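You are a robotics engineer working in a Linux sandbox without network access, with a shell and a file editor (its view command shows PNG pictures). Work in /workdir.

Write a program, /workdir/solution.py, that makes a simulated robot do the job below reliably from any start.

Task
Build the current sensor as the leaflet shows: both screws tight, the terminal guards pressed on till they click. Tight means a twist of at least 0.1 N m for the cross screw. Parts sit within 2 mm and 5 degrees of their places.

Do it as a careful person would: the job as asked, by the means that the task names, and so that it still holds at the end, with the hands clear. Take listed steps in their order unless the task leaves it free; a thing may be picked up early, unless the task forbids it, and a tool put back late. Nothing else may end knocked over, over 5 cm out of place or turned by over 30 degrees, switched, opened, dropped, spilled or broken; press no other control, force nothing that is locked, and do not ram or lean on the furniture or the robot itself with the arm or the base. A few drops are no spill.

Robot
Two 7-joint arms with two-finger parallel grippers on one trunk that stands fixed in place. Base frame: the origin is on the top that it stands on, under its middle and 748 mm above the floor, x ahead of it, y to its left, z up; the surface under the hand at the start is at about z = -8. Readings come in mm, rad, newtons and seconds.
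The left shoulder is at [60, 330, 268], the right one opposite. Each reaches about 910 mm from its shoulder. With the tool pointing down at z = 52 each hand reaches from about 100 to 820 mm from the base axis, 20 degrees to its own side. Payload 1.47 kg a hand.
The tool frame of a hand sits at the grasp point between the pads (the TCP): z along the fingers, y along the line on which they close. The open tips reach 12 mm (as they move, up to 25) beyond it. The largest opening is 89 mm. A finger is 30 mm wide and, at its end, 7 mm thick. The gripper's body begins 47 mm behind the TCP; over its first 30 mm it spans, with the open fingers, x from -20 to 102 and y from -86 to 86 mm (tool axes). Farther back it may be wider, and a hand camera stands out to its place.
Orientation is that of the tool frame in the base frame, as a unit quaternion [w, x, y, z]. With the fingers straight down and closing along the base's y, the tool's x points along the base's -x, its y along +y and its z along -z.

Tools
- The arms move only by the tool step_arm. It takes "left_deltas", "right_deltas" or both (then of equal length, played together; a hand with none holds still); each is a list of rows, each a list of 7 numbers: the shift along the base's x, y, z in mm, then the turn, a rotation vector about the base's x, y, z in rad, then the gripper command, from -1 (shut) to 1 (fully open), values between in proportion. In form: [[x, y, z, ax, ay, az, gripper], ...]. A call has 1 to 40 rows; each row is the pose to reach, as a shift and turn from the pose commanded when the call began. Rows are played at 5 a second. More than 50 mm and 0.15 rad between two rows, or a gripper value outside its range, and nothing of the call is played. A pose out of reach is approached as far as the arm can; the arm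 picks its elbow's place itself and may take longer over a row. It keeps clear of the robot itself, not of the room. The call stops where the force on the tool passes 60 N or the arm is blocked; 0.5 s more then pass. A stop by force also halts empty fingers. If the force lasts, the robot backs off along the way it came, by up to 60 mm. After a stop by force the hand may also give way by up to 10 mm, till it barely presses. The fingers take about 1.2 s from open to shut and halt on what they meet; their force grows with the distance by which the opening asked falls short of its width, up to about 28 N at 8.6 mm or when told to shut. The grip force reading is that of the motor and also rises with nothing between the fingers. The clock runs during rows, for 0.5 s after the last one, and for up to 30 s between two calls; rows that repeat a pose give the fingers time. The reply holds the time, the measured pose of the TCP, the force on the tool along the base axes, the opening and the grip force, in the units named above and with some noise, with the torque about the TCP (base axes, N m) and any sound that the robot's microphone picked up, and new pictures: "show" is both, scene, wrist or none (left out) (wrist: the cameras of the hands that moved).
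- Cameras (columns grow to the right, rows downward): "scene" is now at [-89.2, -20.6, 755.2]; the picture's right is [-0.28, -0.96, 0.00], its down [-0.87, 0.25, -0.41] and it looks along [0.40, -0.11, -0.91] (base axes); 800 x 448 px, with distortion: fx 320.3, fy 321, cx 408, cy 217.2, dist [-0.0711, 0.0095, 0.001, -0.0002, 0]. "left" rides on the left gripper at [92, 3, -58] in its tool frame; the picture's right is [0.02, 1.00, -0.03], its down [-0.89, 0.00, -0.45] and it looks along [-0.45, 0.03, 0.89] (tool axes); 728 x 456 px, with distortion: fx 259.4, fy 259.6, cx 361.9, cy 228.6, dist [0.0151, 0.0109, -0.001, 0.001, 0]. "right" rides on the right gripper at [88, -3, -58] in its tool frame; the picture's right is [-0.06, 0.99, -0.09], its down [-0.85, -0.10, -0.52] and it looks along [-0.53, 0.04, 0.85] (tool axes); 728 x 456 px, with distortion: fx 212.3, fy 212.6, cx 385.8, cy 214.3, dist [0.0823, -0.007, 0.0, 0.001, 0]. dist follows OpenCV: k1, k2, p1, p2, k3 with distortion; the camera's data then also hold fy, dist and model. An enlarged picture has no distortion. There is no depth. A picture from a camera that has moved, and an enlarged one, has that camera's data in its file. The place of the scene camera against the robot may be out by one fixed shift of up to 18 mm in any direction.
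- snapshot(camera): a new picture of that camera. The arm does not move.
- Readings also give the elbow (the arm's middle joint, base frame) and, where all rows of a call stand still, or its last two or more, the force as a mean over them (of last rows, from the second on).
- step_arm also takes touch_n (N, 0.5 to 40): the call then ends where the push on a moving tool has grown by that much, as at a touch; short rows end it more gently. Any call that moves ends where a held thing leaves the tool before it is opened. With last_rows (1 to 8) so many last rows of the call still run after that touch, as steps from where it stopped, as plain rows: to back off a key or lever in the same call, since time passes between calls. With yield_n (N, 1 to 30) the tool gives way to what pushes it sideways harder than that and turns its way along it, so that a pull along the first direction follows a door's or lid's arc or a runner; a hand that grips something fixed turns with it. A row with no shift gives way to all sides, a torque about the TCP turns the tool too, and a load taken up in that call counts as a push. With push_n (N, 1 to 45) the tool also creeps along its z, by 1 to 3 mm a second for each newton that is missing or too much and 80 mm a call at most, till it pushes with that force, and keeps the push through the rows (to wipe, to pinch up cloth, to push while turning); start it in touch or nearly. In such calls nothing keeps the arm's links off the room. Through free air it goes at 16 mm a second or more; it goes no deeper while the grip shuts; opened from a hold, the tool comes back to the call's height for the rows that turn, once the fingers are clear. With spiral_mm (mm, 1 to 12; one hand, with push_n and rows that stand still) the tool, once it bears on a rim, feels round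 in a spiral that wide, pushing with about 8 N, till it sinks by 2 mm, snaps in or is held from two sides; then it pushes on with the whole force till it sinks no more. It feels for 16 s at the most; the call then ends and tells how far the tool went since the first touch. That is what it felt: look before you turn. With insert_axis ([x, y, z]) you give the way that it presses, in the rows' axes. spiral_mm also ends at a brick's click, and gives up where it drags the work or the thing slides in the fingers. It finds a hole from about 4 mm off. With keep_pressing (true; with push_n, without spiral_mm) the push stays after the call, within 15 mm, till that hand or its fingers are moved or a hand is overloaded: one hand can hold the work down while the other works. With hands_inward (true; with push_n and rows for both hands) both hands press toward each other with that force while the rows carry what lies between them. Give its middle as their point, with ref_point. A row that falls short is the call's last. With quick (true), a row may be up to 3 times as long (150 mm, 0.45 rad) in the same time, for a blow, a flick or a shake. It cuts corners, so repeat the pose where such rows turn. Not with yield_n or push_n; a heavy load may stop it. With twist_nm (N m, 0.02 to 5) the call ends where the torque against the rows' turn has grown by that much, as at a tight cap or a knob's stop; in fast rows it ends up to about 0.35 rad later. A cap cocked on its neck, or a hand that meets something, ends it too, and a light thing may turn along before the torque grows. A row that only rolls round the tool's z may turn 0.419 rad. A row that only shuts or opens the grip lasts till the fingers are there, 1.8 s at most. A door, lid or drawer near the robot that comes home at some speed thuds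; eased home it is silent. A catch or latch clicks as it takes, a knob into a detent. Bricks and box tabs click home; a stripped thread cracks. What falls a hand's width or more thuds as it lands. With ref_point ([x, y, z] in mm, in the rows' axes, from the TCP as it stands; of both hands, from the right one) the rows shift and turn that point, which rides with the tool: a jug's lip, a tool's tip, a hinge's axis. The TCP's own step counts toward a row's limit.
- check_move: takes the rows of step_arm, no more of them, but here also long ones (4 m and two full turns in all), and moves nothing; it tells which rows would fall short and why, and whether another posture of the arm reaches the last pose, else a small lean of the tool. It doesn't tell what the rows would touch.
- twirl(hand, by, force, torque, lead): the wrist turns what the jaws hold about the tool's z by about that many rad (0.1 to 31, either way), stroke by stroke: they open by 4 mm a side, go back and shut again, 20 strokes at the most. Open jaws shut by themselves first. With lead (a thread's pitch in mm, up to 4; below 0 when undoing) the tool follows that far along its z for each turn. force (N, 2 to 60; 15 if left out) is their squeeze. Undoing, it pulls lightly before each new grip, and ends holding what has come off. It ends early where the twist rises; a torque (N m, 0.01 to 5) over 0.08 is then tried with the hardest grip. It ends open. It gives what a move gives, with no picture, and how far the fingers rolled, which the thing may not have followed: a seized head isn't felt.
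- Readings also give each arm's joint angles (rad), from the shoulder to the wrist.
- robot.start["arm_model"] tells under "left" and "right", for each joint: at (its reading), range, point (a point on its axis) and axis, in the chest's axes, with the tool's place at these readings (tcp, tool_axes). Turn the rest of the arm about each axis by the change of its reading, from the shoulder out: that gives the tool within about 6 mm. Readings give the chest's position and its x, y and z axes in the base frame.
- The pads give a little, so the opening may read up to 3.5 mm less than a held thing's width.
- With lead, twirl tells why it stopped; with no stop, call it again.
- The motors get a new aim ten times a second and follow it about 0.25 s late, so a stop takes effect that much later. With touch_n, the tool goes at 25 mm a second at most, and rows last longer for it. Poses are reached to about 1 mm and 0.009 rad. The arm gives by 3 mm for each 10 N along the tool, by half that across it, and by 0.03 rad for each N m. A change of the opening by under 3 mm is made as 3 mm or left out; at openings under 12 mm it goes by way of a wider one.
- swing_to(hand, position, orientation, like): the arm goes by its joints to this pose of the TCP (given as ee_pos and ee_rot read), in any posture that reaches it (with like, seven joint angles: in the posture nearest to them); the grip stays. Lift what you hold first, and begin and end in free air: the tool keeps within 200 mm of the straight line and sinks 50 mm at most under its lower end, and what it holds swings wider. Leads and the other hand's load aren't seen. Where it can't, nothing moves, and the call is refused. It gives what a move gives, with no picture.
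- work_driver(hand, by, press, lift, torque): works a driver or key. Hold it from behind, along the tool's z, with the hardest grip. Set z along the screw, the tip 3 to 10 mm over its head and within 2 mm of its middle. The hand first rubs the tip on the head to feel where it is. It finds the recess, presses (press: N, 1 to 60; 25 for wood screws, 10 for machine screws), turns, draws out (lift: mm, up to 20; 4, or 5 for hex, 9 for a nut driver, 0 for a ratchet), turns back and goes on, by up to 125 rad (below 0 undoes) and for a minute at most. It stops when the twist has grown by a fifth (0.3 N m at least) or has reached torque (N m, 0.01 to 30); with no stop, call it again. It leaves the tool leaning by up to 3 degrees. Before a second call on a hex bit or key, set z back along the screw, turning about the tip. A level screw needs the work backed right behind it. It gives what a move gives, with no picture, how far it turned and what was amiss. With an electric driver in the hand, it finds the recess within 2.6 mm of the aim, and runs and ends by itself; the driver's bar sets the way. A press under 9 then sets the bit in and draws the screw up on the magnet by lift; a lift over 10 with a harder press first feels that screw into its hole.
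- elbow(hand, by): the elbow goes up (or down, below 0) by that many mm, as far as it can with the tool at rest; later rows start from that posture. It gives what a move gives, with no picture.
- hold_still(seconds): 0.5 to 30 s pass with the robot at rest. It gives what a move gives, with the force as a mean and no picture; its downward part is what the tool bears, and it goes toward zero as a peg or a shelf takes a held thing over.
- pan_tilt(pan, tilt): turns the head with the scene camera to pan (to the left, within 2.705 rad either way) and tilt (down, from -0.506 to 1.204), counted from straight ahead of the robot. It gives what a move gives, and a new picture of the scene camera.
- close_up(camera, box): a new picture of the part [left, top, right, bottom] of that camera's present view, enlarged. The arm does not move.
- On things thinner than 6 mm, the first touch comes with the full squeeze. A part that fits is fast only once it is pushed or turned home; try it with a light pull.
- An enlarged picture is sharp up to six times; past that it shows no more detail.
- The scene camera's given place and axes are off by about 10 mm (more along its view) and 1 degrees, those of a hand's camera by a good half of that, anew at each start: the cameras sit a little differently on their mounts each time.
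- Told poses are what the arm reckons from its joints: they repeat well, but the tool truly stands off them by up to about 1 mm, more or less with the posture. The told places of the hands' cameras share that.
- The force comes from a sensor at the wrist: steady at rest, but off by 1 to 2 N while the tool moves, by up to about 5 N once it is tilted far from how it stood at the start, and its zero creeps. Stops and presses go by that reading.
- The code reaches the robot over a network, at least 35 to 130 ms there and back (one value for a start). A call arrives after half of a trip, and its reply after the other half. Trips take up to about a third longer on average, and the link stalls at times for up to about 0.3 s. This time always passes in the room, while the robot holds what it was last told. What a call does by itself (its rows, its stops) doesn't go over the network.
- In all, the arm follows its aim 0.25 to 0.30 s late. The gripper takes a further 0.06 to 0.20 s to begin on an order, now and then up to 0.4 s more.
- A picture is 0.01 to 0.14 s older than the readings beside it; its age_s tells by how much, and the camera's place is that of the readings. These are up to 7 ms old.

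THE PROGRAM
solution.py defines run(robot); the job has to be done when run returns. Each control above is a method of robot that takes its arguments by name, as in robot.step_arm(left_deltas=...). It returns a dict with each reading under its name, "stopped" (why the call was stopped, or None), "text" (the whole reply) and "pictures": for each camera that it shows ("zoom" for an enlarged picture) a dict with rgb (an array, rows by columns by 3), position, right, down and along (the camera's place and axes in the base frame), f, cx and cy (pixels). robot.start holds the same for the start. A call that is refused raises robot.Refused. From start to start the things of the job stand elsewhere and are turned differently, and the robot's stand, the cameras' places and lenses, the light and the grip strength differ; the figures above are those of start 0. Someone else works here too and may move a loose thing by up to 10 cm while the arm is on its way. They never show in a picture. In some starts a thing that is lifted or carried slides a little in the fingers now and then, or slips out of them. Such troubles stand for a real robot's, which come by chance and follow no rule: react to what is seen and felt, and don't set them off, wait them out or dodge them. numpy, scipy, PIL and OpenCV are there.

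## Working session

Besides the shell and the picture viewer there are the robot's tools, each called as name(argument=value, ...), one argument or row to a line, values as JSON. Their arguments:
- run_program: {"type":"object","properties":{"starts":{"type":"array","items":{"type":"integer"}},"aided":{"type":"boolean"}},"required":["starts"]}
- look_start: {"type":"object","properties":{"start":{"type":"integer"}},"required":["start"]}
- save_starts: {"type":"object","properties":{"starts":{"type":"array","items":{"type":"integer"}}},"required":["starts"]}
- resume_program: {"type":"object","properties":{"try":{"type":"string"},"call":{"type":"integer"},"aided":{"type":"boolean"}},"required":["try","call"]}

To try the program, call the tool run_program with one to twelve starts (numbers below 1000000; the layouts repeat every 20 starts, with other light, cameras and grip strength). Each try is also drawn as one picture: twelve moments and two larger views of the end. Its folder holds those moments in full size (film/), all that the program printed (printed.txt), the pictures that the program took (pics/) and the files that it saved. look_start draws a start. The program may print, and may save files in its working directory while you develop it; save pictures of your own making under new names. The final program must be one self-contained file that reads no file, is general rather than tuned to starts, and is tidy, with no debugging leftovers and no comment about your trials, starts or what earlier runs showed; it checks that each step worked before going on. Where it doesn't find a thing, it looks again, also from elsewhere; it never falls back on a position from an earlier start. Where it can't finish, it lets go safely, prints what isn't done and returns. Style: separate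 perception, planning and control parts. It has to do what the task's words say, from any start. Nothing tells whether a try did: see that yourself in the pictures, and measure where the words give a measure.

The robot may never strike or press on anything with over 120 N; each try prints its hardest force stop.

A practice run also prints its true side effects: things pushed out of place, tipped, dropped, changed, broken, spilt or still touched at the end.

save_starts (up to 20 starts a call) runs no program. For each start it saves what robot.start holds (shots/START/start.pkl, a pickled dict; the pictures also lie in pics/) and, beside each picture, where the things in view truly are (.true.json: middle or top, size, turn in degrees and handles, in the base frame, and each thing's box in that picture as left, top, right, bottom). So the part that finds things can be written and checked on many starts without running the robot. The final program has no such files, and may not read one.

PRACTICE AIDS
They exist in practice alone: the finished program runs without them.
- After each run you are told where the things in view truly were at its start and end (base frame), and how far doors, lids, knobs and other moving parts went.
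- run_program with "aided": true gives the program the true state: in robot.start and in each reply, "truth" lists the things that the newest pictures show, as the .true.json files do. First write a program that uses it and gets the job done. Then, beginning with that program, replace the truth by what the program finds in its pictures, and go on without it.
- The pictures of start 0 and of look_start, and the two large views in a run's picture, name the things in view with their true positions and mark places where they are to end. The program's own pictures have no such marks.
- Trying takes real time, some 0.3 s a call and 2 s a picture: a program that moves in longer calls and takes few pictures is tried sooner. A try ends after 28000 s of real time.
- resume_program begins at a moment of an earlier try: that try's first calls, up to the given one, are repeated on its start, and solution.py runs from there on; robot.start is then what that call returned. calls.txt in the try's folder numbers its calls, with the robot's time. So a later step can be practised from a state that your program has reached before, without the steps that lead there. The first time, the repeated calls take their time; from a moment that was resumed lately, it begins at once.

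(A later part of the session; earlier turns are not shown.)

View /workdir/runs/063_start409/film.png

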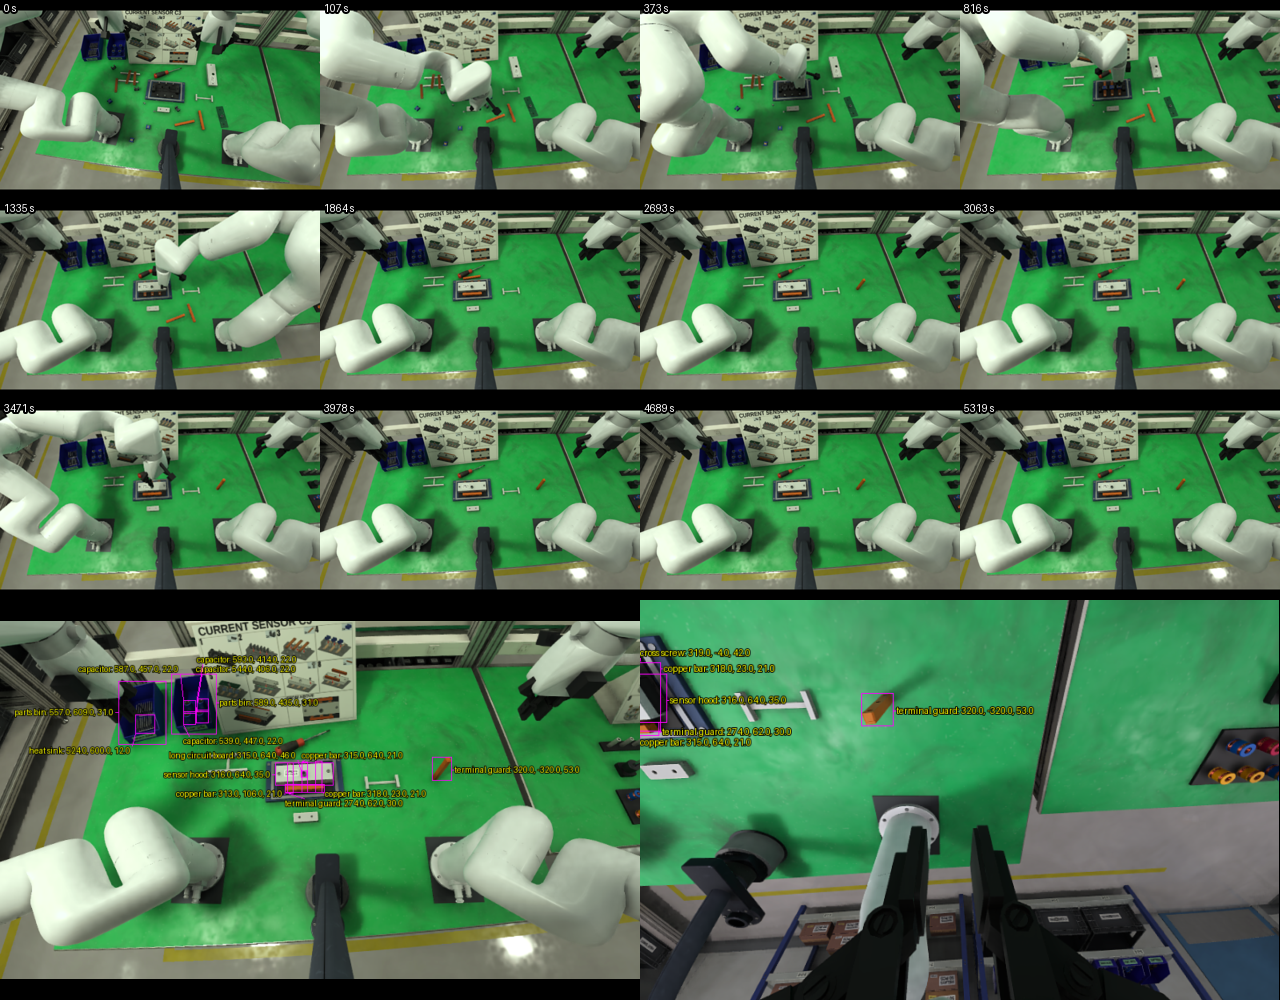

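```bash
cd /workdir; cat dev/cl.py; python3 dev/cl.py 063_start409 1125 1300 | cut -c1-210 | head -220
```

```text
# cl.py RUN a b [exclude regex] : log between two calls
import re,sys,glob,os
L=open(glob.glob(f'/workdir/runs/{sys.argv[1]}*')[0]+'/log.txt').read().split('\n'); a,b=map(int,sys.argv[2:4]); n=0
for l in L:
    m=re.match(r'  #(\d+) ',l)
    if m: n=int(m[1])
    if a<=n<=b and not re.search(r'close_up|snapshot|every row is in|1x\[[ 0.-]{22,}[-\d. ]{4,6}\] ->'+('|'+sys.argv[4] if len(sys.argv)>4 else ''),l):
        l=re.sub(' +',' ',l).replace('[ ','[').replace(' ]',']').replace('. ',' ').replace('step_arm ','').replace('_deltas=',' ').replace('np.float64','').replace('array','')
        l=re.sub(r' M\[[^]]*\]','',l); l=re.sub(r' t\d+\.\d','',l); l=re.sub(r'stopped in row (\d+) \(\w+ hand\)',r'STOP\1',l).replace('-0 ','0 ')
        print(l[:int(os.environ.get('W',170))])
 #1125 left 1x[-1 1 -3 0 0 0 -1.] touch_n=5.0 -> [275.9, 62.5, 63.3] F[0.1, -0.7, -0.4] g12.0 stops so far: 1 | STOP1: TOUCH
crept [0.34 0.16 -0.51]
held 0.87 [-0.37 0.22 0.08] [-1 -1 0.] at [0.25 -0.38 32.61]
 #1128 left 2x[0 0 0 0 0 0 -0.64] -> [275.6, 62.5, 63.5] F[-1.8, -0.6, 0.0] g16.1 stops so far: 1
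 #1129 left 2x[0 0 0 0 0 0 -1.] -> [276.5, 63.0, 63.5] F[-0.2, -0.5, -0.8] g0.0 stops so far: 1
 #1130 left 6x[0 0 60 0 0 0 -1.] -> [276.2, 63.0, 123.1] F[-0.1, -0.4, -0.8] g0.0 [0.92 -0.26 -0.04 2.64 0 0.76 -0.63] stops so far: 1
 #1132 left 3x[-1 -1 -22 0 -0.01 0 -1.] -> [275.1, 62.0, 101.3] F[-0.5, -0.2, -0.8] g0.0 stops so far: 1
base 0.59 [0.22 -0.09 -0.37] 0
 #1135 left 1x[0 0 -27 0 0 0 -1.] touch_n=3.0 -> [274.6, 62.5, 73.7] F[-0.4, -0.3, -1.0] g0.0 stops so far: 1
 #1136 left 1x[1 -1 -7 0 0 0 -1.] touch_n=3.0 -> [276.2, 60.9, 67.1] F[-0.2, -0.2, -1.0] g0.0 stops so far: 1
 #1137 left 1x[-1 1 -10 0 0 0 -1.] touch_n=3.0 -> [275.7, 61.4, 61.6] F[-0.4, -0.3, 0.4] g0.0 stops so far: 1 | STOP1: TOUCH
guard height True 1.3137576097441155
 #1138 left 12x[0 0 0 0 0 0 -1.] push_n=14 -> [276.0, 61.1, 60.1] F[-3.7, 3.8, 12.3] g0.0 [0.92 -0.08 -0.02 2.69 0 0.53 -0.62] heard: snap | stops so far: 1 heard=snap
guard pressed snap -0.18624239025588452 [-3.7 3.8 12.3]
 #1139 left 5x[0 0 50 0 0 0 -1.] -> [275.5, 61.7, 104.9] F[0.1, -0.6, -0.9] g0.0 stops so far: 1
===== terminal guard call 1139 real 2921
plans [('right', 2.7, [141.0, -64.0, 5.0])] cpu 324
 #1140 left 2x[0 0 50 0 0 0 -1.] -> [275.0, 61.1, 155.2] F[0.0, -0.6, -1.0] g0.0 stops so far: 1
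 #1141 swing_to hand=left position=[310 410 320.] like=[0.91 -1.13 -0.65 2.35 -0.6 1.79 0.46] -> [310.4, 410.2, 320.0] F[-0.5, -0.4, -0.9] g0.0 [0.85 -1.09 -0.64 2.35 -0.
 #1142 right 2x[0 0 0 0 0 0 -0.48] -> [310.4, -408.8, 320.2] F[-0.3, 0.1, 0.4] g22.8 stops so far: 1
 #1144 right 16x[-169 345 -183 0 0 1.94 -0.48] -> [141.1, -64.0, 136.9] F[0.0, -0.1, 0.1] g22.8 [1.94 -0.69 -0.68 2.8 -0.51 0.98 -0.26] stops so far: 1
neighbour screw holder 0.88 [1.24 0.32 -0.21]
 #1148 right 1x[42 16 5 0 0 0 -0.48] -> [182.6, -48.3, 142.1] F[-0.1, -0.1, 0.1] g22.8 stops so far: 1
 #1151 right 2x[-83 -32 0 0 0 0 -0.48] -> [99.0, -81.3, 141.5] F[-0.2, -0.1, 0.2] g22.8 stops so far: 1
anyhow (0.7, (2.38), ([141.75, -64.15, 0.15]), 2) (0.7, (2.33), ([141.75, -64.16, 0.15]), 2)
look terminal guard 0.7 [141.75 -64.15 0.15] [0.63 -0.49 1.71] 2 views 3
plan right 3.0 hold [0 0 33.9] [0 0 -1.] open 10 to [358.34 66.32 29.89] [0 0 1.] 8
 #1155 right 5x[40 15 -73 0.02 -0.04 0 -0.48] -> [139.9, -66.2, 69.7] F[-0.1, 0.3, 0.3] g22.8 stops so far: 1
check 0.84 [-0.51 0.32 0.]
 #1158 right 1x[0 0 -19 0 0 0 -0.48] touch_n=5.0 -> [139.7, -65.6, 50.4] F[-0.1, 0.0, 0.2] g22.8 stops so far: 1
 #1159 right 1x[0 1 -10 0 0 0 -0.48] touch_n=5.0 -> [139.6, -64.1, 40.3] F[0.0, 0.1, 0.5] g22.8 stops so far: 1
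 #1160 right 1x[0 -1 -4 0 0 0 -0.48] touch_n=5.0 -> [139.5, -65.3, 36.4] F[-0.3, -0.1, 0.2] g22.8 stops so far: 1
 #1161 right 1x[1 1 -2 0 0 0 -0.48] touch_n=5.0 -> [140.4, -64.9, 34.1] F[-0.1, 0.1, 0.2] g22.8 stops so far: 1
at grasp [-0.35 0.32 -0.07]
 #1162 right 2x[0 0 0 0 0 0 -1.] -> [140.9, -64.4, 36.2] F[-0.2, -0.3, 2.6] g0.0 stops so far: 2, the hardest at 66 N | STOP2: the force on the tool passed its limit at 6
 #1163 right 2x[0 0 0 0 0 0 -0.48] -> [141.2, -63.4, 35.7] F[0.0, 1.1, 3.7] g23.2 stops so far: 2, the hardest at 66 N
 #1164 right 2x[-1 -1 40 0 0 0 -0.48] -> [139.5, -65.5, 74.0] F[-0.2, 0.3, 0.2] g22.8 stops so far: 2, the hardest at 66 N
TROUBLE Lost('the terminal guard did not come between the fingers') ['fit_part', 'fetch', 'take', 'seize', 'grasp'] call 1164
===== terminal guard call 1164 real 2961
 #1165 right 5x[0 0 125 0 0 0 -0.48] -> [139.3, -65.9, 199.2] F[-0.2, 0.4, 0.0] g22.8 stops so far: 2, the hardest at 66 N
 #1166 swing_to hand=right position=[310 -410 320.] like=[0.91 -1.13 -0.65 2.35 -0.6 1.79 0.46] -> [309.9, -409.1, 319.2] F[0.0, 0.0, 0.3] g22.8 [0.95 -1.15 -0.66 2.35 -0
survey 
 bar rack 0.85 [372 300 4.] 0 
 board rack 0.88 [305 -162 3.] 0 
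 screw holder 0.72 [196 58 5.] 0 
 screwdriver 0.72 [444 73 12.] 90 
 terminal guard 0.80 [130 -68 5.] 0
plans [('left', 1.7, [130.0, -68.0, 5.0])] cpu 342
 #1188 left 2x[0 0 0 0 0 0 -0.48] -> [310.5, 410.2, 320.4] F[0.1, -0.5, -0.8] g22.8 stops so far: 2, the hardest at 66 N
 #1190 left 16x[-180 -478 -184 0 0 -1.21 -0.48] -> [129.9, -67.7, 135.6] F[0.0, -0.2, -0.7] g22.8 [1.69 -0.09 -0.29 2.42 -0.04 0.81 0.23] stops so far: 2, the hardest at 
 #1193 left 1x[-42 -16 5 0 0 0 -0.48] -> [88.6, -83.4, 140.5] F[0.3, -0.3, -0.7] g22.8 stops so far: 2, the hardest at 66 N
 #1196 left 2x[83 32 0 0 0 0 -0.48] -> [170.5, -52.7, 140.9] F[0.0, -0.3, -0.8] g22.8 stops so far: 2, the hardest at 66 N
anyhow (0.76, (2.49), ([131.67, -67.77, -1.18]), 0) (0.76, (2.44), ([131.67, -67.77, -1.18]), 0)
look terminal guard 0.76 [131.67 -67.77 -1.18] [1.19 0.49 0.37] 0 views 3
plan left 1.7 hold [0 0 33.9] [0 0 -1.] open 10 to [358.34 66.32 29.89] [0 0 1.] 8
 #1200 left 5x[-39 -15 -73 0 0.01 0 -0.48] -> [132.6, -67.0, 68.0] F[-0.2, -0.3, -0.4] g22.8 stops so far: 2, the hardest at 66 N
check 0.87 [-0.11 0.17 0.]
 #1203 left 1x[-1 -1 -19 0 0 0 -0.48] touch_n=5.0 -> [131.2, -67.6, 49.3] F[0.1, -0.1, -0.5] g22.8 stops so far: 2, the hardest at 66 N
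 #1204 left 1x[0 0 -11 0 0 0 -0.48] touch_n=5.0 -> [131.6, -67.6, 38.6] F[-0.1, -0.3, -0.5] g22.8 stops so far: 2, the hardest at 66 N
 #1205 left 1x[0 0 -4 0 0 0 -0.48] touch_n=5.0 -> [131.4, -67.6, 34.1] F[-0.1, -0.2, -0.4] g22.8 stops so far: 2, the hardest at 66 N
 #1206 left 1x[0 0 -1 0 0 0 -0.48] touch_n=5.0 -> [131.4, -67.7, 33.1] F[0.1, -0.4, -0.4] g22.8 stops so far: 2, the hardest at 66 N
at grasp [0.16 0.1 -0.38]
 #1207 left 2x[0 0 0 0 0 0 -1.] -> [131.4, -67.7, 33.1] F[0.0, -0.3, -0.4] g12.0 stops so far: 2, the hardest at 66 N
 #1208 left 4x[0 0 30 0 0 0 -1.] -> [131.7, -67.6, 63.4] F[-0.2, -0.4, -0.8] g12.0 stops so far: 2, the hardest at 66 N
 #1210 left 17x[227 134 41 0 0 -0.31 -1.] -> [358.4, 66.9, 104.6] F[-0.1, -0.3, -0.9] g12.0 [1.33 -0.04 -0.6 2.48 -0.05 0.7 -0.76] stops so far: 2, the hardest at 66 N
held 0.81 [-0.11 -0.6 -0.27] [0 -3 1.] at [0.06 -0.6 34.]
base 0.67 [0.04 -0.19 -0.07] 1
 #1214 left 1x[0 -1 -10 0 0 0 -1.] touch_n=5.0 -> [358.5, 65.5, 94.7] F[0.0, -0.5, -0.4] g12.0 stops so far: 2, the hardest at 66 N
 #1215 left 1x[-1 1 -23 0 0 0 -1.] touch_n=5.0 -> [356.8, 66.4, 70.9] F[0.0, -0.4, -0.7] g12.0 stops so far: 2, the hardest at 66 N
held 0.87 [-0.21 -0.04 -0.08] [0 -1 0.] at [-0.14 -0.65 33.92]
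base 0.72 [0.06 -0.04 -0.03] -1
 #1219 left 1x[1 0 -3 0 0 0 -1.] touch_n=5.0 -> [358.0, 66.6, 68.0] F[-0.2, -0.4, -0.7] g12.0 stops so far: 2, the hardest at 66 N
 #1220 left 1x[0 -1 -1 0 0 0 -1.] touch_n=5.0 -> [358.9, 65.4, 67.2] F[-0.2, -0.3, -0.6] g12.0 stops so far: 2, the hardest at 66 N
 #1221 left 1x[-1 0 -4 0 0 0 -1.] touch_n=5.0 -> [358.0, 65.0, 65.3] F[-0.3, -0.3, 0.1] g12.0 stops so far: 2, the hardest at 66 N | STOP1: TOUCH
crept [-0.17 0.86 -1.6]
held 0.85 [-0.1 0.17 0.05] [-1 -4 1.] at [-0.25 -0.48 33.97]
 #1224 left 2x[0 0 0 0 0 0 -0.64] -> [358.3, 64.9, 65.4] F[0.2, -0.6, -0.6] g16.1 stops so far: 2, the hardest at 66 N
 #1225 left 2x[0 0 0 0 0 0 -1.] -> [358.3, 64.9, 65.3] F[-0.2, -0.4, -0.6] g0.0 stops so far: 2, the hardest at 66 N
 #1226 left 6x[0 0 60 0 0 0 -1.] -> [357.5, 65.6, 125.0] F[-0.1, 0.0, -0.1] g0.0 [1.29 -0.09 -0.57 2.45 -0.07 0.78 -0.74] stops so far: 2, the hardest at 66 N
 #1228 left 3x[2 1 -25 0 0 0 -1.] -> [359.9, 66.6, 100.3] F[-0.1, -0.4, -0.5] g0.0 stops so far: 2, the hardest at 66 N
base 0.72 [-0.55 0.15 0.06] -1
 #1231 left 1x[0 0 -26 0 0 0 -1.] touch_n=3.0 -> [360.4, 66.0, 74.3] F[0.0, -0.4, -0.9] g0.0 stops so far: 2, the hardest at 66 N
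 #1232 left 1x[-1 0 -8 0 0 0 -1.] touch_n=3.0 -> [359.0, 66.5, 66.1] F[-0.2, -0.3, -0.4] g0.0 stops so far: 2, the hardest at 66 N
 #1233 left 1x[0 0 -9 0 -0.01 0 -1.] touch_n=3.0 -> [358.3, 66.5, 56.8] F[-0.4, -0.2, -0.3] g0.0 stops so far: 2, the hardest at 66 N
guard height False -3.4459012459732463
guard pressed -3.4459012459732463 [-0.4 -0.2 -0.3]
 #1234 left 5x[0 0 50 0 0 0 -1.] -> [359.3, 66.0, 107.3] F[-0.1, -0.3, -0.6] g0.0 stops so far: 2, the hardest at 66 N
TROUBLE Trouble('the terminal guard does not sit in its place') ['fit_part', 'press_home'] call 1234
===== terminal guard call 1234 real 3054
plans [None] cpu 353
make way terminal guard [357.89 66.24 29.41] None
base 0.74 [-0.04 0.02 -0.06] 1
neighbour screwdriver 0.77 [0.38 -0.49 0.74]
 #1239 left 1x[-45 -2 5 0 0 0 -1.] -> [313.5, 64.5, 112.4] F[0.1, -0.1, -0.5] g0.0 stops so far: 2, the hardest at 66 N
 #1242 left 2x[90 4 0 0 0 0 -1.] -> [404.6, 68.4, 111.7] F[-0.1, -0.3, -0.5] g0.0 stops so far: 2, the hardest at 66 N
anyhow (0.36, (2.01), ([361.76, 72.59, 26.09]), 2) (0.49, (2.09), ([377.62, 36.63, 16.56]), 4)
look terminal guard 0.49 [377.62 36.63 16.56] [19.73 -29.61 -6.46] 4 views 3
plans [None] cpu 369
make way terminal guard [377.19 36.59 22.93] 6.125522130065846
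 #1245 left 2x[0 0 0 0 0 0 -0.48] -> [403.9, 67.9, 111.9] F[-0.1, -0.4, -0.6] g22.8 stops so far: 2, the hardest at 66 N
 #1247 left 25x[-33 -71 34 -0.11 -0.01 3.15 -0.48] -> [371.2, -2.9, 146.1] F[-0.3, -0.2, -0.6] g22.8 [1.27 0.04 -0.43 2.27 -0.05 0.8 2.5] stops so far: 2, the hardest at 
base 0.68 [0.14 -0.02 -0.22] 0
neighbour screwdriver 0.7 [0.23 0.63 0.83]
 #1252 left 1x[45 2 5 0 0 0 -0.48] -> [415.9, -1.0, 151.0] F[0.3, -0.4, -0.2] g22.8 stops so far: 2, the hardest at 66 N
 #1255 left 2x[-89 -4 0 0 0 0 -0.48] -> [326.3, -5.0, 151.4] F[0.0, -0.6, -0.3] g22.8 stops so far: 2, the hardest at 66 N
anyhow (0.41, (2.07), ([377.97, 41.31, 13.59]), 9) (0.46, (2.07), ([373.78, 62.43, 22.79]), 8)
look terminal guard 0.46 [373.78 62.43 22.79] [-3.84 25.8 6.23] 8 views 3
plan left 4.9 hold [-31.49 0 28.31] [0.48 0 -0.88] open 10 to [320 460 -1.55] [0 0 1.] 10
 #1259 left 6x[52 116 -70 -0.51 0.17 0.02 -0.48] -> [378.8, 111.2, 81.5] F[0.7, 0.1, -0.1] g22.8 [1.24 -0.03 -0.82 2.6 0.88 0.63 1.34] stops so far: 2, the hardest at 66 
check 0.5 [0.12 -0.18 0.]
 #1262 left 1x[-2 -9 -17 0 0 0 -0.48] touch_n=5.0 -> [376.9, 101.8, 64.2] F[0.6, 0.5, 0.2] g22.8 stops so far: 2, the hardest at 66 N
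 #1263 left 1x[-1 -5 -8 0 0 0 -0.48] touch_n=5.0 -> [376.4, 97.3, 56.6] F[0.6, 0.1, -0.4] g22.8 stops so far: 2, the hardest at 66 N
 #1264 left 1x[-1 -2 -4 0 0 0 -0.48] touch_n=5.0 -> [374.9, 95.3, 52.3] F[0.6, 0.4, 0.0] g22.8 stops so far: 2, the hardest at 66 N
 #1265 left 1x[1 -1 -1 0 0 0 -0.48] touch_n=5.0 -> [376.1, 94.2, 51.5] F[0.4, 0.4, 0.1] g22.8 stops so far: 2, the hardest at 66 N
at grasp [-0.43 -0.29 -0.65]
 #1266 left 2x[0 0 0 0 0 0 -1.] -> [376.1, 94.3, 51.3] F[0.4, 0.5, 0.1] g0.0 stops so far: 2, the hardest at 66 N
 #1267 left 2x[0 0 0 0 0 0 -0.48] -> [376.1, 94.3, 51.3] F[0.5, 0.5, 0.1] g22.8 stops so far: 2, the hardest at 66 N
 #1268 left 2x[4 19 35 0 0 0 -0.48] -> [380.1, 113.8, 86.3] F[0.4, 0.5, 0.0] g22.8 stops so far: 2, the hardest at 66 N
TROUBLE Lost('the terminal guard did not come between the fingers') ['fit_part', 'fetch', 'make_way', 'take', 'seize', 'grasp'] call 1268
===== terminal guard call 1268 real 3135
 #1269 left 3x[0 0 75 0 0 0 -0.48] -> [379.8, 113.2, 161.7] F[1.2, 0.3, -0.3] g22.8 stops so far: 2, the hardest at 66 N
 #1270 swing_to hand=left position=[310 410 320.] like=[0.91 -1.13 -0.65 2.35 -0.6 1.79 0.46] -> [309.7, 409.8, 319.7] F[0.0, -0.3, -0.9] g22.8 [0.91 -1.13 -0.65 2.35 -0.
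survey 
 bar rack 0.85 [372 300 4.] 0 
 board rack 0.88 [305 -162 3.] 0 
 screw holder 0.72 [196 58 5.] 0 
 screwdriver 0.72 [444 73 12.] 90 
 terminal guard 0.86 [399 70 5.] 0
plans [('left', 5.3, [399.0, 70.0, 5.0])] cpu 398
 #1292 left 2x[0 0 0 0 0 0 -0.6] -> [310.0, 410.0, 320.0] F[-0.1, -0.2, -1.0] g17.9 stops so far: 2, the hardest at 66 N
 #1294 left 15x[92 -355 -183 0 0 1.75 -0.6] -> [401.6, 54.5, 136.9] F[-0.2, -0.3, -0.7] g17.9 [0.98 0.02 -0.31 2.29 0.01 0.83 2.42] stops so far: 2, the hardest at 66 N
neighbour screwdriver 0.68 [-0.44 1.79 0.5]
 #1298 left 1x[44 8 5 0 0 0 -0.6] -> [446.4, 63.4, 142.2] F[-0.1, -0.2, -0.7] g17.9 stops so far: 2, the hardest at 66 N
```

```bash
cd /workdir; python3 dev/cl.py 063_start409 1300 1615 | sed 's/ stops so far.*N//' | cut -c1-170 | head -230
```

```text
 #1301 left 2x[-88 -16 0 0 0 0 -0.6] -> [357.9, 47.2, 142.0] F[0.1, -0.2, -0.4] g17.9
anyhow (0.67, (2.34), ([399.54, 69.81, -0.1]), 3) (0.67, (2.3), ([399.47, 69.88, 0.18]), 3)
look terminal guard 0.67 [399.54 69.81 -0.1] [0.33 0.01 1.45] 3 views 3
plan left 5.7 hold [-15 0 33.9] [0 0 -1.] open 5 to [357.99 66.25 29.57] [0 0 1.] 16
 #1305 left 5x[41 6 -73 0.02 -0.05 0 -0.6] -> [399.4, 53.3, 69.3] F[-0.3, -0.2, -0.6] g17.9
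check 0.82 [-0.1 0.09 0.]
 #1308 left 1x[0 1 -20 0 0 0 -0.6] touch_n=5.0 -> [399.2, 54.5, 49.0] F[-0.4, -0.1, -0.5] g17.9
 #1309 left 1x[1 0 -9 0 0 0 -0.6] touch_n=5.0 -> [400.5, 53.8, 40.1] F[0.0, -0.1, -0.6] g17.9
 #1310 left 1x[0 1 -5 0 0 0 -0.6] touch_n=5.0 -> [400.2, 55.4, 35.0] F[-0.1, -0.4, -0.5] g17.9
 #1311 left 1x[0 -1 -1 0 0 0 -0.6] touch_n=5.0 -> [400.2, 54.4, 34.4] F[-0.2, -0.2, -0.5] g17.9
at grasp [0.05 0.02 -0.83]
 #1312 left 2x[0 0 0 0 0 0 -1.] -> [400.3, 54.4, 34.4] F[-0.2, -0.1, -0.3] g12.0
 #1313 left 4x[0 0 30 0 0 0 -1.] -> [399.8, 53.8, 64.3] F[0.0, -0.3, -0.7] g12.0
 #1315 left 26x[-43 27 40 0.09 0.03 -3.27 -1.] -> [356.6, 80.5, 104.1] F[-0.1, -0.2, -0.7] g12.0 [0.91 -0.07 -0.21 2.51 -0.02 0.7 -0.81] stops so far: 2, the hardest at 6
held 0.79 [0.06 -0.08 0.48] [1 -12 -5.] at [15.1 -0.08 35.2]
base 0.81 [-0.06 -0.44 0.24] 0
 #1319 left 1x[0 1 -9 -0.01 0 0 -1.] touch_n=5.0 -> [356.8, 82.6, 94.6] F[0.1, 0.0, -0.8] g12.0
 #1320 left 1x[0 -1 -22 0 0 0 -1.] touch_n=5.0 -> [356.8, 81.3, 73.5] F[-0.2, -0.2, -0.3] g12.0
held 0.83 [0.18 -0.03 0.15] [1 1 -1.] at [15.27 -0.11 35.34]
base 0.82 [0.11 -0.03 0.] 0
 #1324 left 1x[0 0 -3 0 0 0 -1.] touch_n=5.0 -> [356.8, 81.4, 70.4] F[-0.1, -0.2, -0.6] g12.0
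 #1325 left 1x[0 0 -2 0 0 0 -1.] touch_n=5.0 -> [356.8, 81.4, 68.1] F[0.1, 0.2, -0.6] g12.0
 #1326 left 1x[0 0 -3 0 0 0 -1.] touch_n=5.0 -> [356.9, 80.8, 66.6] F[-1.0, -0.6, 1.9] g12.0
 #1327 left 1x[0 1 -3 0 0 0 -1.] touch_n=5.0 -> [356.8, 81.4, 66.3] F[-0.3, 0.5, -0.5] g12.0 | STOP1: TOUCH
crept [0.45 0.02 -1.3]
held 0.78 [-0.17 0 0.08] [0 -8 1.] at [15.1 -0.11 35.42]
 #1330 left 2x[0 0 0 0 0 0 -0.64] -> [357.4, 79.9, 66.7] F[1.5, -0.9, -0.5] g15.6
 #1331 left 2x[0 0 0 0 0 0 -1.] -> [357.3, 81.0, 66.5] F[-0.3, -0.3, -0.6] g12.0
 #1332 left 1x[0 0 5 0 0 0 -1.] -> [357.0, 81.0, 71.1] F[-0.1, -0.4, -0.6] g12.0
held 0.73 [-0.08 -0.06 0.07] [0 -1 2.] at [15.02 -0.16 35.5]
base 0.83 [-0.22 0.05 0.23] 0
 #1336 left 1x[0 1 -1 0 0 0 -1.] touch_n=5.0 -> [357.1, 82.0, 70.1] F[-0.1, -0.3, -1.0] g12.0
 #1337 left 1x[0 -1 -2 0 0 0 -1.] touch_n=5.0 -> [357.3, 80.5, 68.9] F[-0.1, -0.3, -0.6] g12.0
 #1338 left 1x[0 1 -4 0 0 0 -1.] touch_n=5.0 -> [357.8, 81.0, 66.1] F[0.0, -0.7, -0.3] g12.0 | STOP1: TOUCH
crept [-0.85 0.5 -0.85]
held 0.77 [-0.29 -0.05 0.27] [0 1 5.] at [14.73 -0.21 35.76]
 #1341 left 2x[0 0 0 0 0 0 -0.64] -> [357.4, 81.1, 66.2] F[0.7, -0.4, -0.5] g16.1
 #1342 left 2x[0 0 0 0 0 0 -1.] -> [357.4, 81.1, 66.1] F[-0.3, -0.5, -0.5] g12.0
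 #1343 left 1x[0 0 6 0 0 0 -1.] -> [357.1, 81.6, 71.7] F[0.0, -0.3, -1.0] g12.0
held 0.76 [0.17 -0.18 0.3] [0 -1 1.] at [14.89 -0.39 36.06]
base 0.81 [0.09 0.03 -0.] 0
 #1347 left 1x[0 -1 -1 0 0 0 -1.] touch_n=5.0 -> [357.0, 80.4, 71.8] F[-0.3, -0.1, -0.9] g12.0
 #1348 left 1x[0 0 -3 0 0 0 -1.] touch_n=5.0 -> [357.3, 80.3, 68.2] F[0.0, -0.3, -0.9] g12.0
 #1349 left 1x[-1 0 -2 0 0 0 -1.] touch_n=5.0 -> [356.4, 80.1, 66.2] F[-0.4, -0.1, -0.6] g12.0
 #1350 left 1x[0 0 -2 0 0 0 -1.] touch_n=5.0 -> [356.7, 79.9, 66.2] F[-0.3, 0.0, -0.6] g12.0 | STOP1: TOUCH
crept [0.04 1.5 -0.39]
held 0.78 [-0.3 0.14 0.14] [0 -9 1.] at [14.59 -0.25 36.2]
 #1353 left 2x[0 0 0 0 0 0 -0.64] -> [356.6, 80.0, 66.3] F[0.2, -0.1, -0.5] g16.1
 #1354 left 2x[0 0 0 0 0 0 -1.] -> [356.6, 80.0, 66.3] F[-0.3, -0.1, -0.6] g12.0
 #1355 left 1x[0 0 6 0 0 0 -1.] -> [356.1, 80.3, 71.8] F[-0.4, -0.2, -1.1] g12.0
held 0.8 [0.09 -0.23 -0.03] [1 9 -1.] at [14.69 -0.48 36.17]
base 0.83 [-0.78 -0.53 -0.07] 1
 #1359 left 1x[0 1 -1 0 0 0 -1.] touch_n=5.0 -> [356.2, 81.2, 71.6] F[0.0, -0.1, -1.1] g12.0
 #1360 left 1x[0 0 -3 0 0 0 -1.] touch_n=5.0 -> [356.4, 81.1, 68.3] F[-0.2, -0.3, -0.9] g12.0
 #1361 left 1x[-1 0 -2 0 0 0 -1.] touch_n=5.0 -> [355.5, 81.2, 66.3] F[-0.2, 0.1, 0.0] g12.0
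 #1362 left 1x[0 0 -2 0 0 0 -1.] touch_n=5.0 -> [355.6, 81.1, 66.3] F[-0.3, 0.0, -0.1] g12.0 | STOP1: TOUCH
crept [0.29 -0.41 -0.44]
held 0.77 [-0.22 0.41 -0.01] [-1 0 1.] at [14.47 -0.07 36.16]
 #1365 left 2x[0 0 0 0 0 0 -0.64] -> [356.0, 81.2, 66.4] F[1.4, 0.4, -0.1] g15.6
 #1366 left 2x[0 0 0 0 0 0 -1.] -> [354.7, 81.4, 66.2] F[-0.3, -0.2, -0.4] g12.0
 #1367 left 1x[0 0 7 0 0 0 -1.] -> [355.5, 81.5, 73.3] F[-0.5, -0.2, -0.9] g12.0
held 0.78 [0.19 -0.1 0.28] [1 8 -3.] at [14.66 -0.17 36.44]
base 0.81 [-0.38 0.15 -0.14] -1
 #1371 left 1x[1 -1 -2 0 0 0 -1.] touch_n=5.0 -> [355.5, 80.2, 71.1] F[-0.2, -0.2, -0.8] g12.0
 #1372 left 1x[1 0 -2 0 0 0 -1.] touch_n=5.0 -> [357.0, 80.4, 68.9] F[-0.2, -0.1, -0.6] g12.0
 #1373 left 1x[0 0 -3 0 0 0 -1.] touch_n=5.0 -> [356.9, 80.3, 66.5] F[-0.4, -0.1, 0.0] g12.0
 #1374 left 1x[0 0 -2 0 0 0 -1.] touch_n=5.0 -> [357.0, 80.3, 66.5] F[-0.3, -0.2, 0.0] g12.0 | STOP1: TOUCH
crept [-1.1 0.24 -0.38]
held 0.78 [-0.09 0.02 0.09] [0 -10 1.] at [14.57 -0.15 36.54]
 #1377 left 2x[0 0 0 0 0 0 -0.64] -> [357.2, 80.3, 66.7] F[0.4, -0.1, 0.2] g16.1
 #1378 left 2x[0 0 0 0 0 0 -1.] -> [357.9, 79.7, 69.4] F[-0.4, 1.2, 5.4] g0.0
 #1379 left 6x[0 0 60 0 0 0 -1.] -> [357.2, 80.5, 126.3] F[-0.6, 0.1, -0.4] g0.0 [0.88 -0.13 -0.19 2.5 -0.02 0.76 -0.81]
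 #1381 left 3x[1 -15 -26 0.02 0 0 -1.] -> [358.0, 65.2, 100.3] F[-0.3, -0.1, -0.6] g0.0
base 0.74 [0.28 0.45 -0.1] 0
 #1384 left 1x[1 1 -26 0 0 0 -1.] touch_n=3.0 -> [358.6, 66.5, 74.6] F[-0.4, 0.0, -0.5] g0.0
 #1385 left 1x[0 0 -8 0 0 0 -1.] touch_n=3.0 -> [358.9, 66.4, 66.0] F[-0.3, -0.2, -0.8] g0.0
 #1386 left 1x[0 0 -9 0 0 0 -1.] touch_n=3.0 -> [358.8, 66.5, 57.0] F[-0.2, -0.2, -0.6] g0.0
guard height False -3.1341345430038388
guard pressed -3.1341345430038388 [-0.2 -0.2 -0.6]
 #1387 left 5x[0 0 50 0 0 0 -1.] -> [358.8, 66.6, 106.9] F[-0.6, -0.2, -0.8] g0.0
TROUBLE Trouble('the terminal guard does not sit in its place') ['fit_part', 'press_home'] call 1387
===== terminal guard call 1387 real 3324
plans [None] cpu 413
make way terminal guard [357.04 65.94 29.3] None
base 0.74 [-0.16 -0.07 -0.09] 1
neighbour screwdriver 0.77 [-0.46 -4.19 2.28]
 #1392 left 1x[-45 -2 5 0 0 0 -1.] -> [314.0, 64.3, 112.1] F[-0.3, -0.1, -0.6] g0.0
 #1395 left 2x[90 5 0 0 0 0 -1.] -> [403.4, 68.9, 111.8] F[-0.3, -0.1, -0.6] g0.0
anyhow (0.37, (1.87), ([362.4 , 75.44, 25.65]), 2) (0.49, (2.07), ([370.86, 25.06, 51.08]), 33)
look terminal guard 0.49 [370.86 25.06 51.08] [13.82 -40.87 28.16] 33 views 3
plans [('left', 1.9, [367.0, 25.0, 56.0])] cpu 429
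 #1398 left 2x[0 0 0 0 0 0 -0.48] -> [404.5, 69.0, 112.0] F[-0.5, 0.0, -0.7] g22.8
 #1400 left 7x[-109 -47 55 0.02 -0.57 0.01 -0.48] -> [295.6, 22.6, 167.0] F[-0.5, 0.0, -0.8] g22.8 [0.93 -0.32 0.19 2.65 -0.76 0.7 0.18] stops so far: 2, the hardest at 6
base 0.64 [-0.13 -0.18 0.1] 1
neighbour screwdriver 0.8 [-2 -0.75 0.92]
 #1405 left 1x[-45 -3 5 0 0 0 -0.48] -> [249.7, 19.3, 172.2] F[-0.6, 0.0, -0.5] g22.8
 #1408 left 2x[91 6 0 0 0 0 -0.48] -> [340.6, 24.8, 172.7] F[-0.4, 0.1, -0.9] g22.8
anyhow (0.85, (2.55), ([408.13, 63.67, 7.66]), 94) (0.71, (2.38), ([402.28, 63.27, 1.11]), 5)
look terminal guard 0.85 [408.13 63.67 7.66] [37.27 38.61 -43.42] 94 views 3
plans [None] cpu 440
make way terminal guard [401.83 62.75 7.21] 12.28778633424359
 #1411 left 2x[0 0 0 0 0 0 -0.6] -> [340.6, 25.0, 172.6] F[-0.6, 0.1, -0.9] g17.9
 #1413 left 8x[65 -45 -49 0.43 0.54 0.24 -0.6] -> [406.2, -20.1, 122.9] F[-1.0, -0.7, -1.2] g17.9 [0.83 0.51 0.12 1.66 -0.34 1.42 -0.34] stops so far: 2, the hardest at 6
neighbour screwdriver 0.82 [3.41 -4.59 -1.09]
 #1417 left 1x[-45 -7 5 0 0 0 -0.6] -> [360.8, -26.5, 127.8] F[-1.0, -1.1, -1.3] g17.9
 #1420 left 2x[90 13 1 0 0 0 -0.6] -> [451.2, -13.4, 129.0] F[-1.4, -1.0, -1.2] g17.9
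anyhow (0.8, (2.57), ([408.44, 63.68, 6.29]), 90) (0.8, (2.53), ([408.44, 63.68, 6.29]), 90)
look terminal guard 0.8 [408.44 63.68 6.29] [0.31 0.01 -1.37] 90 views 3
plan left 12.1 hold [51 20.46 6.38] [-0.48 -0.88 0.] open 5 to [326.31 -319.04 52.13] [1 0 0.] 11
 #1424 left 5x[-39 9 -72 0 0.07 0 -0.6] -> [412.2, -4.6, 56.9] F[-0.9, -0.7, -1.2] g17.9
check 0.95 [-0.01 -0.08 0.]
 #1427 left 1x[-2 9 -17 -0.01 0 0 -0.6] touch_n=5.0 -> [409.5, 4.1, 39.9] F[-1.0, -0.9, -1.4] g17.9
 #1428 left 1x[1 5 -8 0 0 0 -0.6] touch_n=5.0 -> [410.9, 9.5, 31.8] F[-1.2, -0.7, -1.6] g17.9
 #1429 left 1x[-1 2 -3 0 0 0 -0.6] touch_n=5.0 -> [410.0, 11.3, 28.6] F[-0.8, -0.9, -1.2] g17.9
 #1430 left 1x[0 1 -2 0 0 0 -0.6] touch_n=5.0 -> [410.1, 11.4, 28.5] F[-1.1, -2.1, 0.7] g17.9
at grasp [-0.37 0.82 -1.75]
 #1431 left 2x[0 0 0 0 0 0 -1.] -> [410.1, 12.0, 28.4] F[-1.5, -0.8, 1.7] g12.9
 #1432 left 4x[0 0 30 0 0 0 -1.] -> [409.9, 12.4, 57.0] F[-0.9, -0.9, -1.4] g12.9
 #1434 left 28x[-93 -312 76 -1.55 -0.23 0 -1.] -> [316.7, -300.3, 133.6] F[1.0, 1.2, 0.0] g12.9 [0.32 0.97 1.06 2.05 0.31 -0.56 -1.1]
 #1435 left 1x[0 1 -16 -0.01 0 0 -1.] touch_n=3.0 -> [317.3, -298.9, 117.1] F[0.9, 1.4, -0.1] g12.9
 #1436 left 1x[0 -1 -10 0 0 0 -1.] touch_n=3.0 -> [316.8, -300.0, 107.3] F[1.0, 1.3, -0.1] g12.9
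 #1437 left 1x[0 0 -8 0 0 0 -1.] touch_n=3.0 -> [316.7, -300.3, 104.6] F[1.1, 1.2, 0.5] g12.9 | STOP1: TOUCH
laid down terminal guard [316.93 -299.77 103.13] [0.23 0.53 -1.47]
 #1438 left 2x[0 0 0 0 0 0 -0.49] -> [316.7, -300.3, 104.6] F[1.1, 1.3, 0.0] g23.2
 #1439 left 3x[-5 30 27 0 0 0 -0.49] -> [311.7, -269.5, 131.7] F[0.9, 1.1, -0.1] g23.2
plans [None] cpu 461
make way terminal guard [319.9 -322.01 52.13] 7.590915130986222
 #1440 left 1x[0 0 25 0 0 0 -0.49] -> [312.3, -269.8, 156.9] F[0.4, 1.2, -0.1] g23.2
 #1441 swing_to hand=left position=[310 410 320.] like=[0.91 -1.13 -0.65 2.35 -0.6 1.79 0.46] -> [309.8, 409.8, 319.6] F[-0.5, -0.3, -0.9] g23.2 [0.85 -1.09 -0.64 2.35 -0
 #1442 right 2x[0 0 0 0 0 0 -0.49] -> [309.9, -410.2, 319.3] F[-0.1, 0.0, 0.4] g22.8
 #1444 right 13x[19 30 -159 0.35 0.41 -1.39 -0.49] -> [328.6, -379.9, 160.9] F[-0.3, 0.8, 1.5] g22.8 [0.7 -0.86 -1.13 2.62 -0.3 1.19 1.39] stops so far: 2, the hardest at
 #1447 right 1x[-44 -7 5 0 0 0 -0.49] -> [284.2, -387.0, 165.0] F[0.1, 0.5, 1.2] g22.8
 #1450 right 2x[89 14 1 0 0 0 -0.49] -> [373.8, -372.9, 166.2] F[0.1, 0.6, 1.7] g22.8
look terminal guard 0.84 [325.94 -321.96 52.94] [-0.27 -0.89 0.81] 90 views 3
plan right 7.6 hold [16.23 -9.16 6.38] [-0.88 0.48 0.] open 10 to [326.32 -319.12 52.13] [1 0 0.] 5
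 #1454 right 4x[-50 24 -66 0.01 0 -0.01 -0.49] -> [323.0, -349.1, 100.7] F[-0.3, 0.8, 1.1] g22.8
check 0.84 [-0.3 0.36 0.]
 #1457 right 1x[-2 10 -18 0 0 0 -0.49] touch_n=5.0 -> [320.9, -339.2, 82.6] F[-0.3, 0.6, 1.2] g22.8
 #1458 right 1x[0 5 -8 0 0 0 -0.49] touch_n=5.0 -> [320.9, -334.3, 74.2] F[0.0, 0.9, 1.3] g22.8
 #1459 right 1x[0 2 -3 0 0 0 -0.49] touch_n=5.0 -> [321.4, -332.0, 71.9] F[-0.2, 0.8, 1.1] g22.8
 #1460 right 1x[-1 0 -3 0 0 0 -0.49] touch_n=5.0 -> [320.2, -332.2, 68.2] F[0.0, 0.6, 1.4] g22.8
at grasp [0.4 0.53 0.92]
 #1461 right 2x[0 0 0 0 0 0 -1.] -> [320.2, -332.3, 68.2] F[-0.2, 0.7, 1.3] g12.9
 #1462 right 4x[0 0 30 0 0 0 -1.] -> [320.6, -332.7, 98.4] F[-0.2, 0.8, 0.9] g12.9
 #1464 right 3x[1 4 0 -0.01 0 0 -1.] -> [321.0, -328.2, 98.0] F[-0.2, 0.8, 1.0] g12.9
 #1465 right 1x[0 -1 -16 0 0 0 -1.] touch_n=3.0 -> [321.3, -329.1, 82.2] F[0.0, 0.6, 1.0] g12.9
 #1466 right 1x[0 0 -10 0 0 0 -1.] touch_n=3.0 -> [321.1, -329.2, 72.5] F[-0.1, 0.7, 1.0] g12.9
 #1467 right 1x[0 0 -8 0 0 0 -1.] touch_n=3.0 -> [321.8, -329.5, 68.3] F[-0.1, 1.2, 2.3] g12.9 | STOP1: TOUCH
laid down terminal guard [321.26 -329.07 68.37] [-0.54 0.43 0.07]
 #1468 right 2x[0 0 0 0 0 0 -0.49] -> [321.7, -329.5, 68.3] F[0.1, 0.9, 1.2] g23.2
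 #1469 right 3x[2 -17 41 0 0 0 -0.49] -> [323.6, -346.3, 109.3] F[-0.1, 0.7, 1.0] g23.2
plans [None] cpu 502
make way terminal guard [320.45 -319.93 52.13] 7.611413694938702
 #1471 right 4x[5 -32 51 0 0 0 -0.49] -> [328.5, -377.9, 160.2] F[0.1, 0.7, 1.2] g23.2
 #1474 right 1x[-45 -6 5 0 0 0 -0.49] -> [283.8, -383.9, 164.8] F[-0.2, 0.9, 0.7] g23.2
 #1477 right 2x[90 12 0 0 0 0 -0.49] -> [373.7, -371.8, 164.8] F[-0.1, 0.6, 1.2] g23.2
anyhow (0.8, (2.53), ([327.17, -319.86, 53.04]), 90) (0.8, (2.5), ([327.17, -319.86, 53.04]), 90)
look terminal guard 0.8 [327.17 -319.86 53.04] [0.4 -0.83 0.91] 90 views 3
plan right 7.6 hold [16.23 -9.16 6.38] [-0.88 0.48 0.] open 10 to [326.33 -319.15 52.13] [1 0 0.] 5
 #1481 right 4x[-49 26 -65 0 0 0 -0.49] -> [324.1, -346.3, 100.3] F[-0.2, 0.7, 1.1] g23.2
check 0.85 [-0.42 0.3 0.]
 #1484 right 1x[-1 9 -17 0 0 0 -0.49] touch_n=5.0 -> [323.0, -337.6, 83.6] F[0.1, 0.7, 1.2] g23.2
 #1485 right 1x[-1 5 -9 0 0 0 -0.49] touch_n=5.0 -> [322.4, -331.8, 73.7] F[-0.3, 0.7, 1.1] g23.2
 #1486 right 1x[-1 1 -3 0 0 0 -0.49] touch_n=5.0 -> [321.1, -331.1, 71.8] F[0.1, 0.7, 1.3] g23.2
 #1487 right 1x[1 2 -3 0 0 0 -0.49] touch_n=5.0 -> [322.6, -329.1, 68.4] F[-0.3, 0.6, 1.5] g23.2
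at grasp [-0.9 -0.41 0.88]
 #1488 right 2x[0 0 0 0 0 0 -1.] -> [322.5, -329.1, 68.3] F[-0.2, 0.7, 1.4] g12.9
 #1489 right 4x[0 0 30 0 0 0 -1.] -> [322.2, -329.3, 97.8] F[-0.1, 0.9, 0.8] g12.9
 #1491 right 3x[-1 0 1 0 0 -0.01 -1.] -> [321.2, -329.5, 98.9] F[-0.2, 0.7, 0.7] g12.9
 #1492 right 1x[0 0 -17 0 0 0 -1.] touch_n=3.0 -> [321.5, -329.2, 82.2] F[-0.1, 0.6, 1.0] g12.9
 #1493 right 1x[0 0 -10 0 0 0 -1.] touch_n=3.0 -> [320.9, -329.5, 72.1] F[0.0, 0.9, 0.9] g12.9
 #1494 right 1x[0 0 -8 0 0 0 -1.] touch_n=3.0 -> [321.6, -329.7, 68.3] F[-0.1, 0.9, 1.8] g12.9 | STOP1: TOUCH
laid down terminal guard [321.22 -329.08 68.37] [-0.38 0.62 0.07]
 #1495 right 2x[0 0 0 0 0 0 -0.49] -> [321.6, -329.7, 68.3] F[-0.1, 0.7, 1.2] g23.2
 #1496 right 3x[2 -17 41 0 0 0 -0.49] -> [323.8, -345.9, 109.5] F[-0.1, 0.7, 0.9] g23.2
plans [None] cpu 550
make way terminal guard [320.45 -320.91 52.13] 7.635357229240581
 #1498 right 4x[4 -34 51 0 0 0 -0.49] -> [326.8, -379.6, 160.3] F[-0.1, 0.8, 0.9] g23.2
 #1501 right 1x[-45 -6 5 0 0 0 -0.49] -> [282.3, -386.3, 165.0] F[0.0, 0.8, 1.0] g23.2
 #1504 right 2x[89 13 0 0 0 0 -0.49] -> [370.5, -373.0, 165.4] F[0.0, 0.8, 1.2] g23.2
anyhow (0.36, (2.12), ([325.8 , -319.95, 52.83]), 90) (0.82, (2.48), ([324.7 , -320.45, 53.11]), 93)
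look terminal guard 0.82 [324.7 -320.45 53.11] [-2.08 -0.39 0.98] 93 views 3
plan right 7.7 hold [16.23 -9.16 6.38] [-0.88 0.48 0.] open 10 to [326.31 -319.02 52.13] [1 0 0.] 5
 #1508 right 4x[-51 25 -66 0.01 -0.04 0.02 -0.49] -> [320.2, -348.2, 99.1] F[-0.1, 0.9, 1.1] g23.2
check 0.77 [-0.35 0.61 0.]
 #1511 right 1x[-1 10 -16 0 0 0.01 -0.49] touch_n=5.0 -> [319.5, -338.7, 83.8] F[0.1, 1.0, 1.2] g23.2
 #1512 right 1x[0 6 -10 0 0 0 -0.49] touch_n=5.0 -> [319.3, -332.1, 73.5] F[0.2, 0.6, 1.1] g23.2
 #1513 right 1x[0 1 -3 0 0 0 -0.49] touch_n=5.0 -> [319.0, -330.8, 69.9] F[0.0, 0.7, 1.2] g23.2
 #1514 right 1x[0 1 -1 0 0 0 -0.49] touch_n=5.0 -> [319.1, -330.0, 68.9] F[0.3, 0.7, 1.2] g23.2
at grasp [-0.24 -0.06 0.14]
 #1515 right 2x[0 0 0 0 0 0 -1.] -> [319.2, -330.0, 68.9] F[0.1, 0.8, 1.4] g12.9
 #1516 right 4x[0 0 30 0 0 0 -1.] -> [319.2, -330.2, 99.3] F[0.1, 0.7, 0.8] g12.9
 #1518 right 3x[2 1 -1 -0.01 0.04 -0.02 -1.] -> [321.7, -328.3, 98.6] F[-0.1, 0.7, 0.9] g12.9
 #1519 right 1x[0 -1 -16 0 0 0 -1.] touch_n=3.0 -> [320.9, -330.7, 82.1] F[0.0, 0.8, 0.9] g12.9
 #1520 right 1x[1 2 -10 0 0 0 -1.] touch_n=3.0 -> [322.1, -328.5, 72.8] F[0.3, 0.7, 0.9] g12.9
 #1521 right 1x[-1 -1 -8 0 0 0 -1.] touch_n=3.0 -> [322.1, -329.1, 68.8] F[-0.1, 0.4, 1.8] g12.9 | STOP1: TOUCH
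laid down terminal guard [321.4 -329.05 68.37] [-0.7 0.05 -0.43]
 #1522 right 2x[0 0 0 0 0 0 -0.49] -> [322.1, -329.0, 68.8] F[0.2, 0.7, 1.2] g23.2
 #1523 right 3x[2 -17 41 0 0 0 -0.49] -> [323.9, -345.7, 109.5] F[0.0, 0.7, 1.1] g23.2
plans [None] cpu 598
make way terminal guard [320.8 -320.1 52.13] 7.577783412183877
 #1525 right 4x[6 -33 51 0 0.01 0 -0.49] -> [329.5, -378.4, 161.1] F[0.0, 0.9, 1.0] g23.2
 #1528 right 1x[-44 -7 5 0 0 0 -0.49] -> [286.7, -385.3, 165.9] F[-0.1, 0.4, 0.9] g23.2
 #1531 right 2x[87 14 0 0 0 0 -0.49] -> [373.5, -371.0, 165.5] F[0.2, 0.9, 1.2] g23.2
anyhow (0.77, (2.51), ([327.45, -319.89, 52.79]), 90) (0.77, (2.48), ([327.45, -319.89, 52.79]), 90)
look terminal guard 0.77 [327.45 -319.89 52.79] [0.34 -0.76 0.66] 90 views 3
plan right 7.6 hold [16.23 -9.16 6.38] [-0.88 0.48 0.] open 10 to [326.32 -319.13 52.13] [1 0 0.] 5
 #1535 right 4x[-49 25 -66 0 0 -0.02 -0.49] -> [323.6, -346.7, 99.5] F[0.1, 0.9, 1.2] g23.2
check 0.84 [-0.29 0 0.]
 #1538 right 1x[-1 9 -17 0 0 0.01 -0.49] touch_n=5.0 -> [323.2, -338.0, 83.2] F[-0.1, 0.7, 1.3] g23.2
 #1539 right 1x[-1 5 -9 0 -0.01 0 -0.49] touch_n=5.0 -> [321.6, -332.4, 73.7] F[0.0, 0.6, 1.2] g23.2
 #1540 right 1x[1 2 -3 0 0 0 -0.49] touch_n=5.0 -> [322.8, -330.4, 71.2] F[0.0, 0.7, 0.9] g23.2
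 #1541 right 1x[-1 1 -2 0 0 0 -0.49] touch_n=5.0 -> [321.8, -329.5, 68.5] F[0.1, 0.7, 1.1] g23.2
at grasp [0.33 -0.36 0.53]
 #1542 right 2x[0 0 0 0 0 0 -1.] -> [321.9, -329.5, 68.5] F[0.1, 0.6, 1.3] g12.9
 #1543 right 4x[0 0 30 0 0 0 -1.] -> [321.9, -329.3, 98.9] F[-0.1, 0.8, 0.6] g12.9
 #1545 right 3x[-1 0 -1 0 0 -0.01 -1.] -> [320.7, -329.1, 97.7] F[-0.2, 0.8, 1.0] g12.9
 #1546 right 1x[1 0 -15 0 0 0 -1.] touch_n=3.0 -> [321.5, -329.8, 83.1] F[0.1, 0.8, 0.7] g12.9
 #1547 right 1x[0 1 -11 0 0 0 -1.] touch_n=3.0 -> [322.5, -328.3, 71.6] F[0.3, 0.6, 1.1] g12.9
 #1548 right 1x[-1 -1 -7 0 0 0 -1.] touch_n=3.0 -> [321.6, -329.1, 68.5] F[0.2, 0.8, 1.5] g12.9 | STOP1: TOUCH
laid down terminal guard [321.25 -329.08 68.37] [-0.35 0.02 -0.13]
 #1549 right 2x[0 0 0 0 0 0 -0.49] -> [321.6, -329.1, 68.4] F[0.0, 0.6, 1.0] g23.2
 #1550 right 3x[2 -17 41 0 0 0 -0.49] -> [323.6, -346.0, 109.6] F[0.2, 0.8, 1.2] g23.2
plans [None] cpu 646
make way terminal guard [320.44 -320.39 52.13] 7.624732979472419
 #1552 right 4x[5 -33 50 0 0 0 -0.49] -> [328.3, -378.6, 159.1] F[0.2, 0.7, 0.9] g23.2
 #1555 right 1x[-45 -6 5 0 0 0 -0.49] -> [283.8, -384.2, 164.1] F[0.2, 0.6, 1.0] g23.2
 #1558 right 2x[89 12 0 0 0 0 -0.49] -> [372.6, -372.8, 164.1] F[0.2, 0.8, 1.2] g23.2
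look terminal guard 0.85 [326.7 -320.09 53.06] [-0.07 -0.57 0.93] 91 views 3
plan right 7.7 hold [16.23 -9.16 6.38] [-0.88 0.48 0.] open 10 to [326.32 -319.14 52.13] [1 0 0.] 5
```

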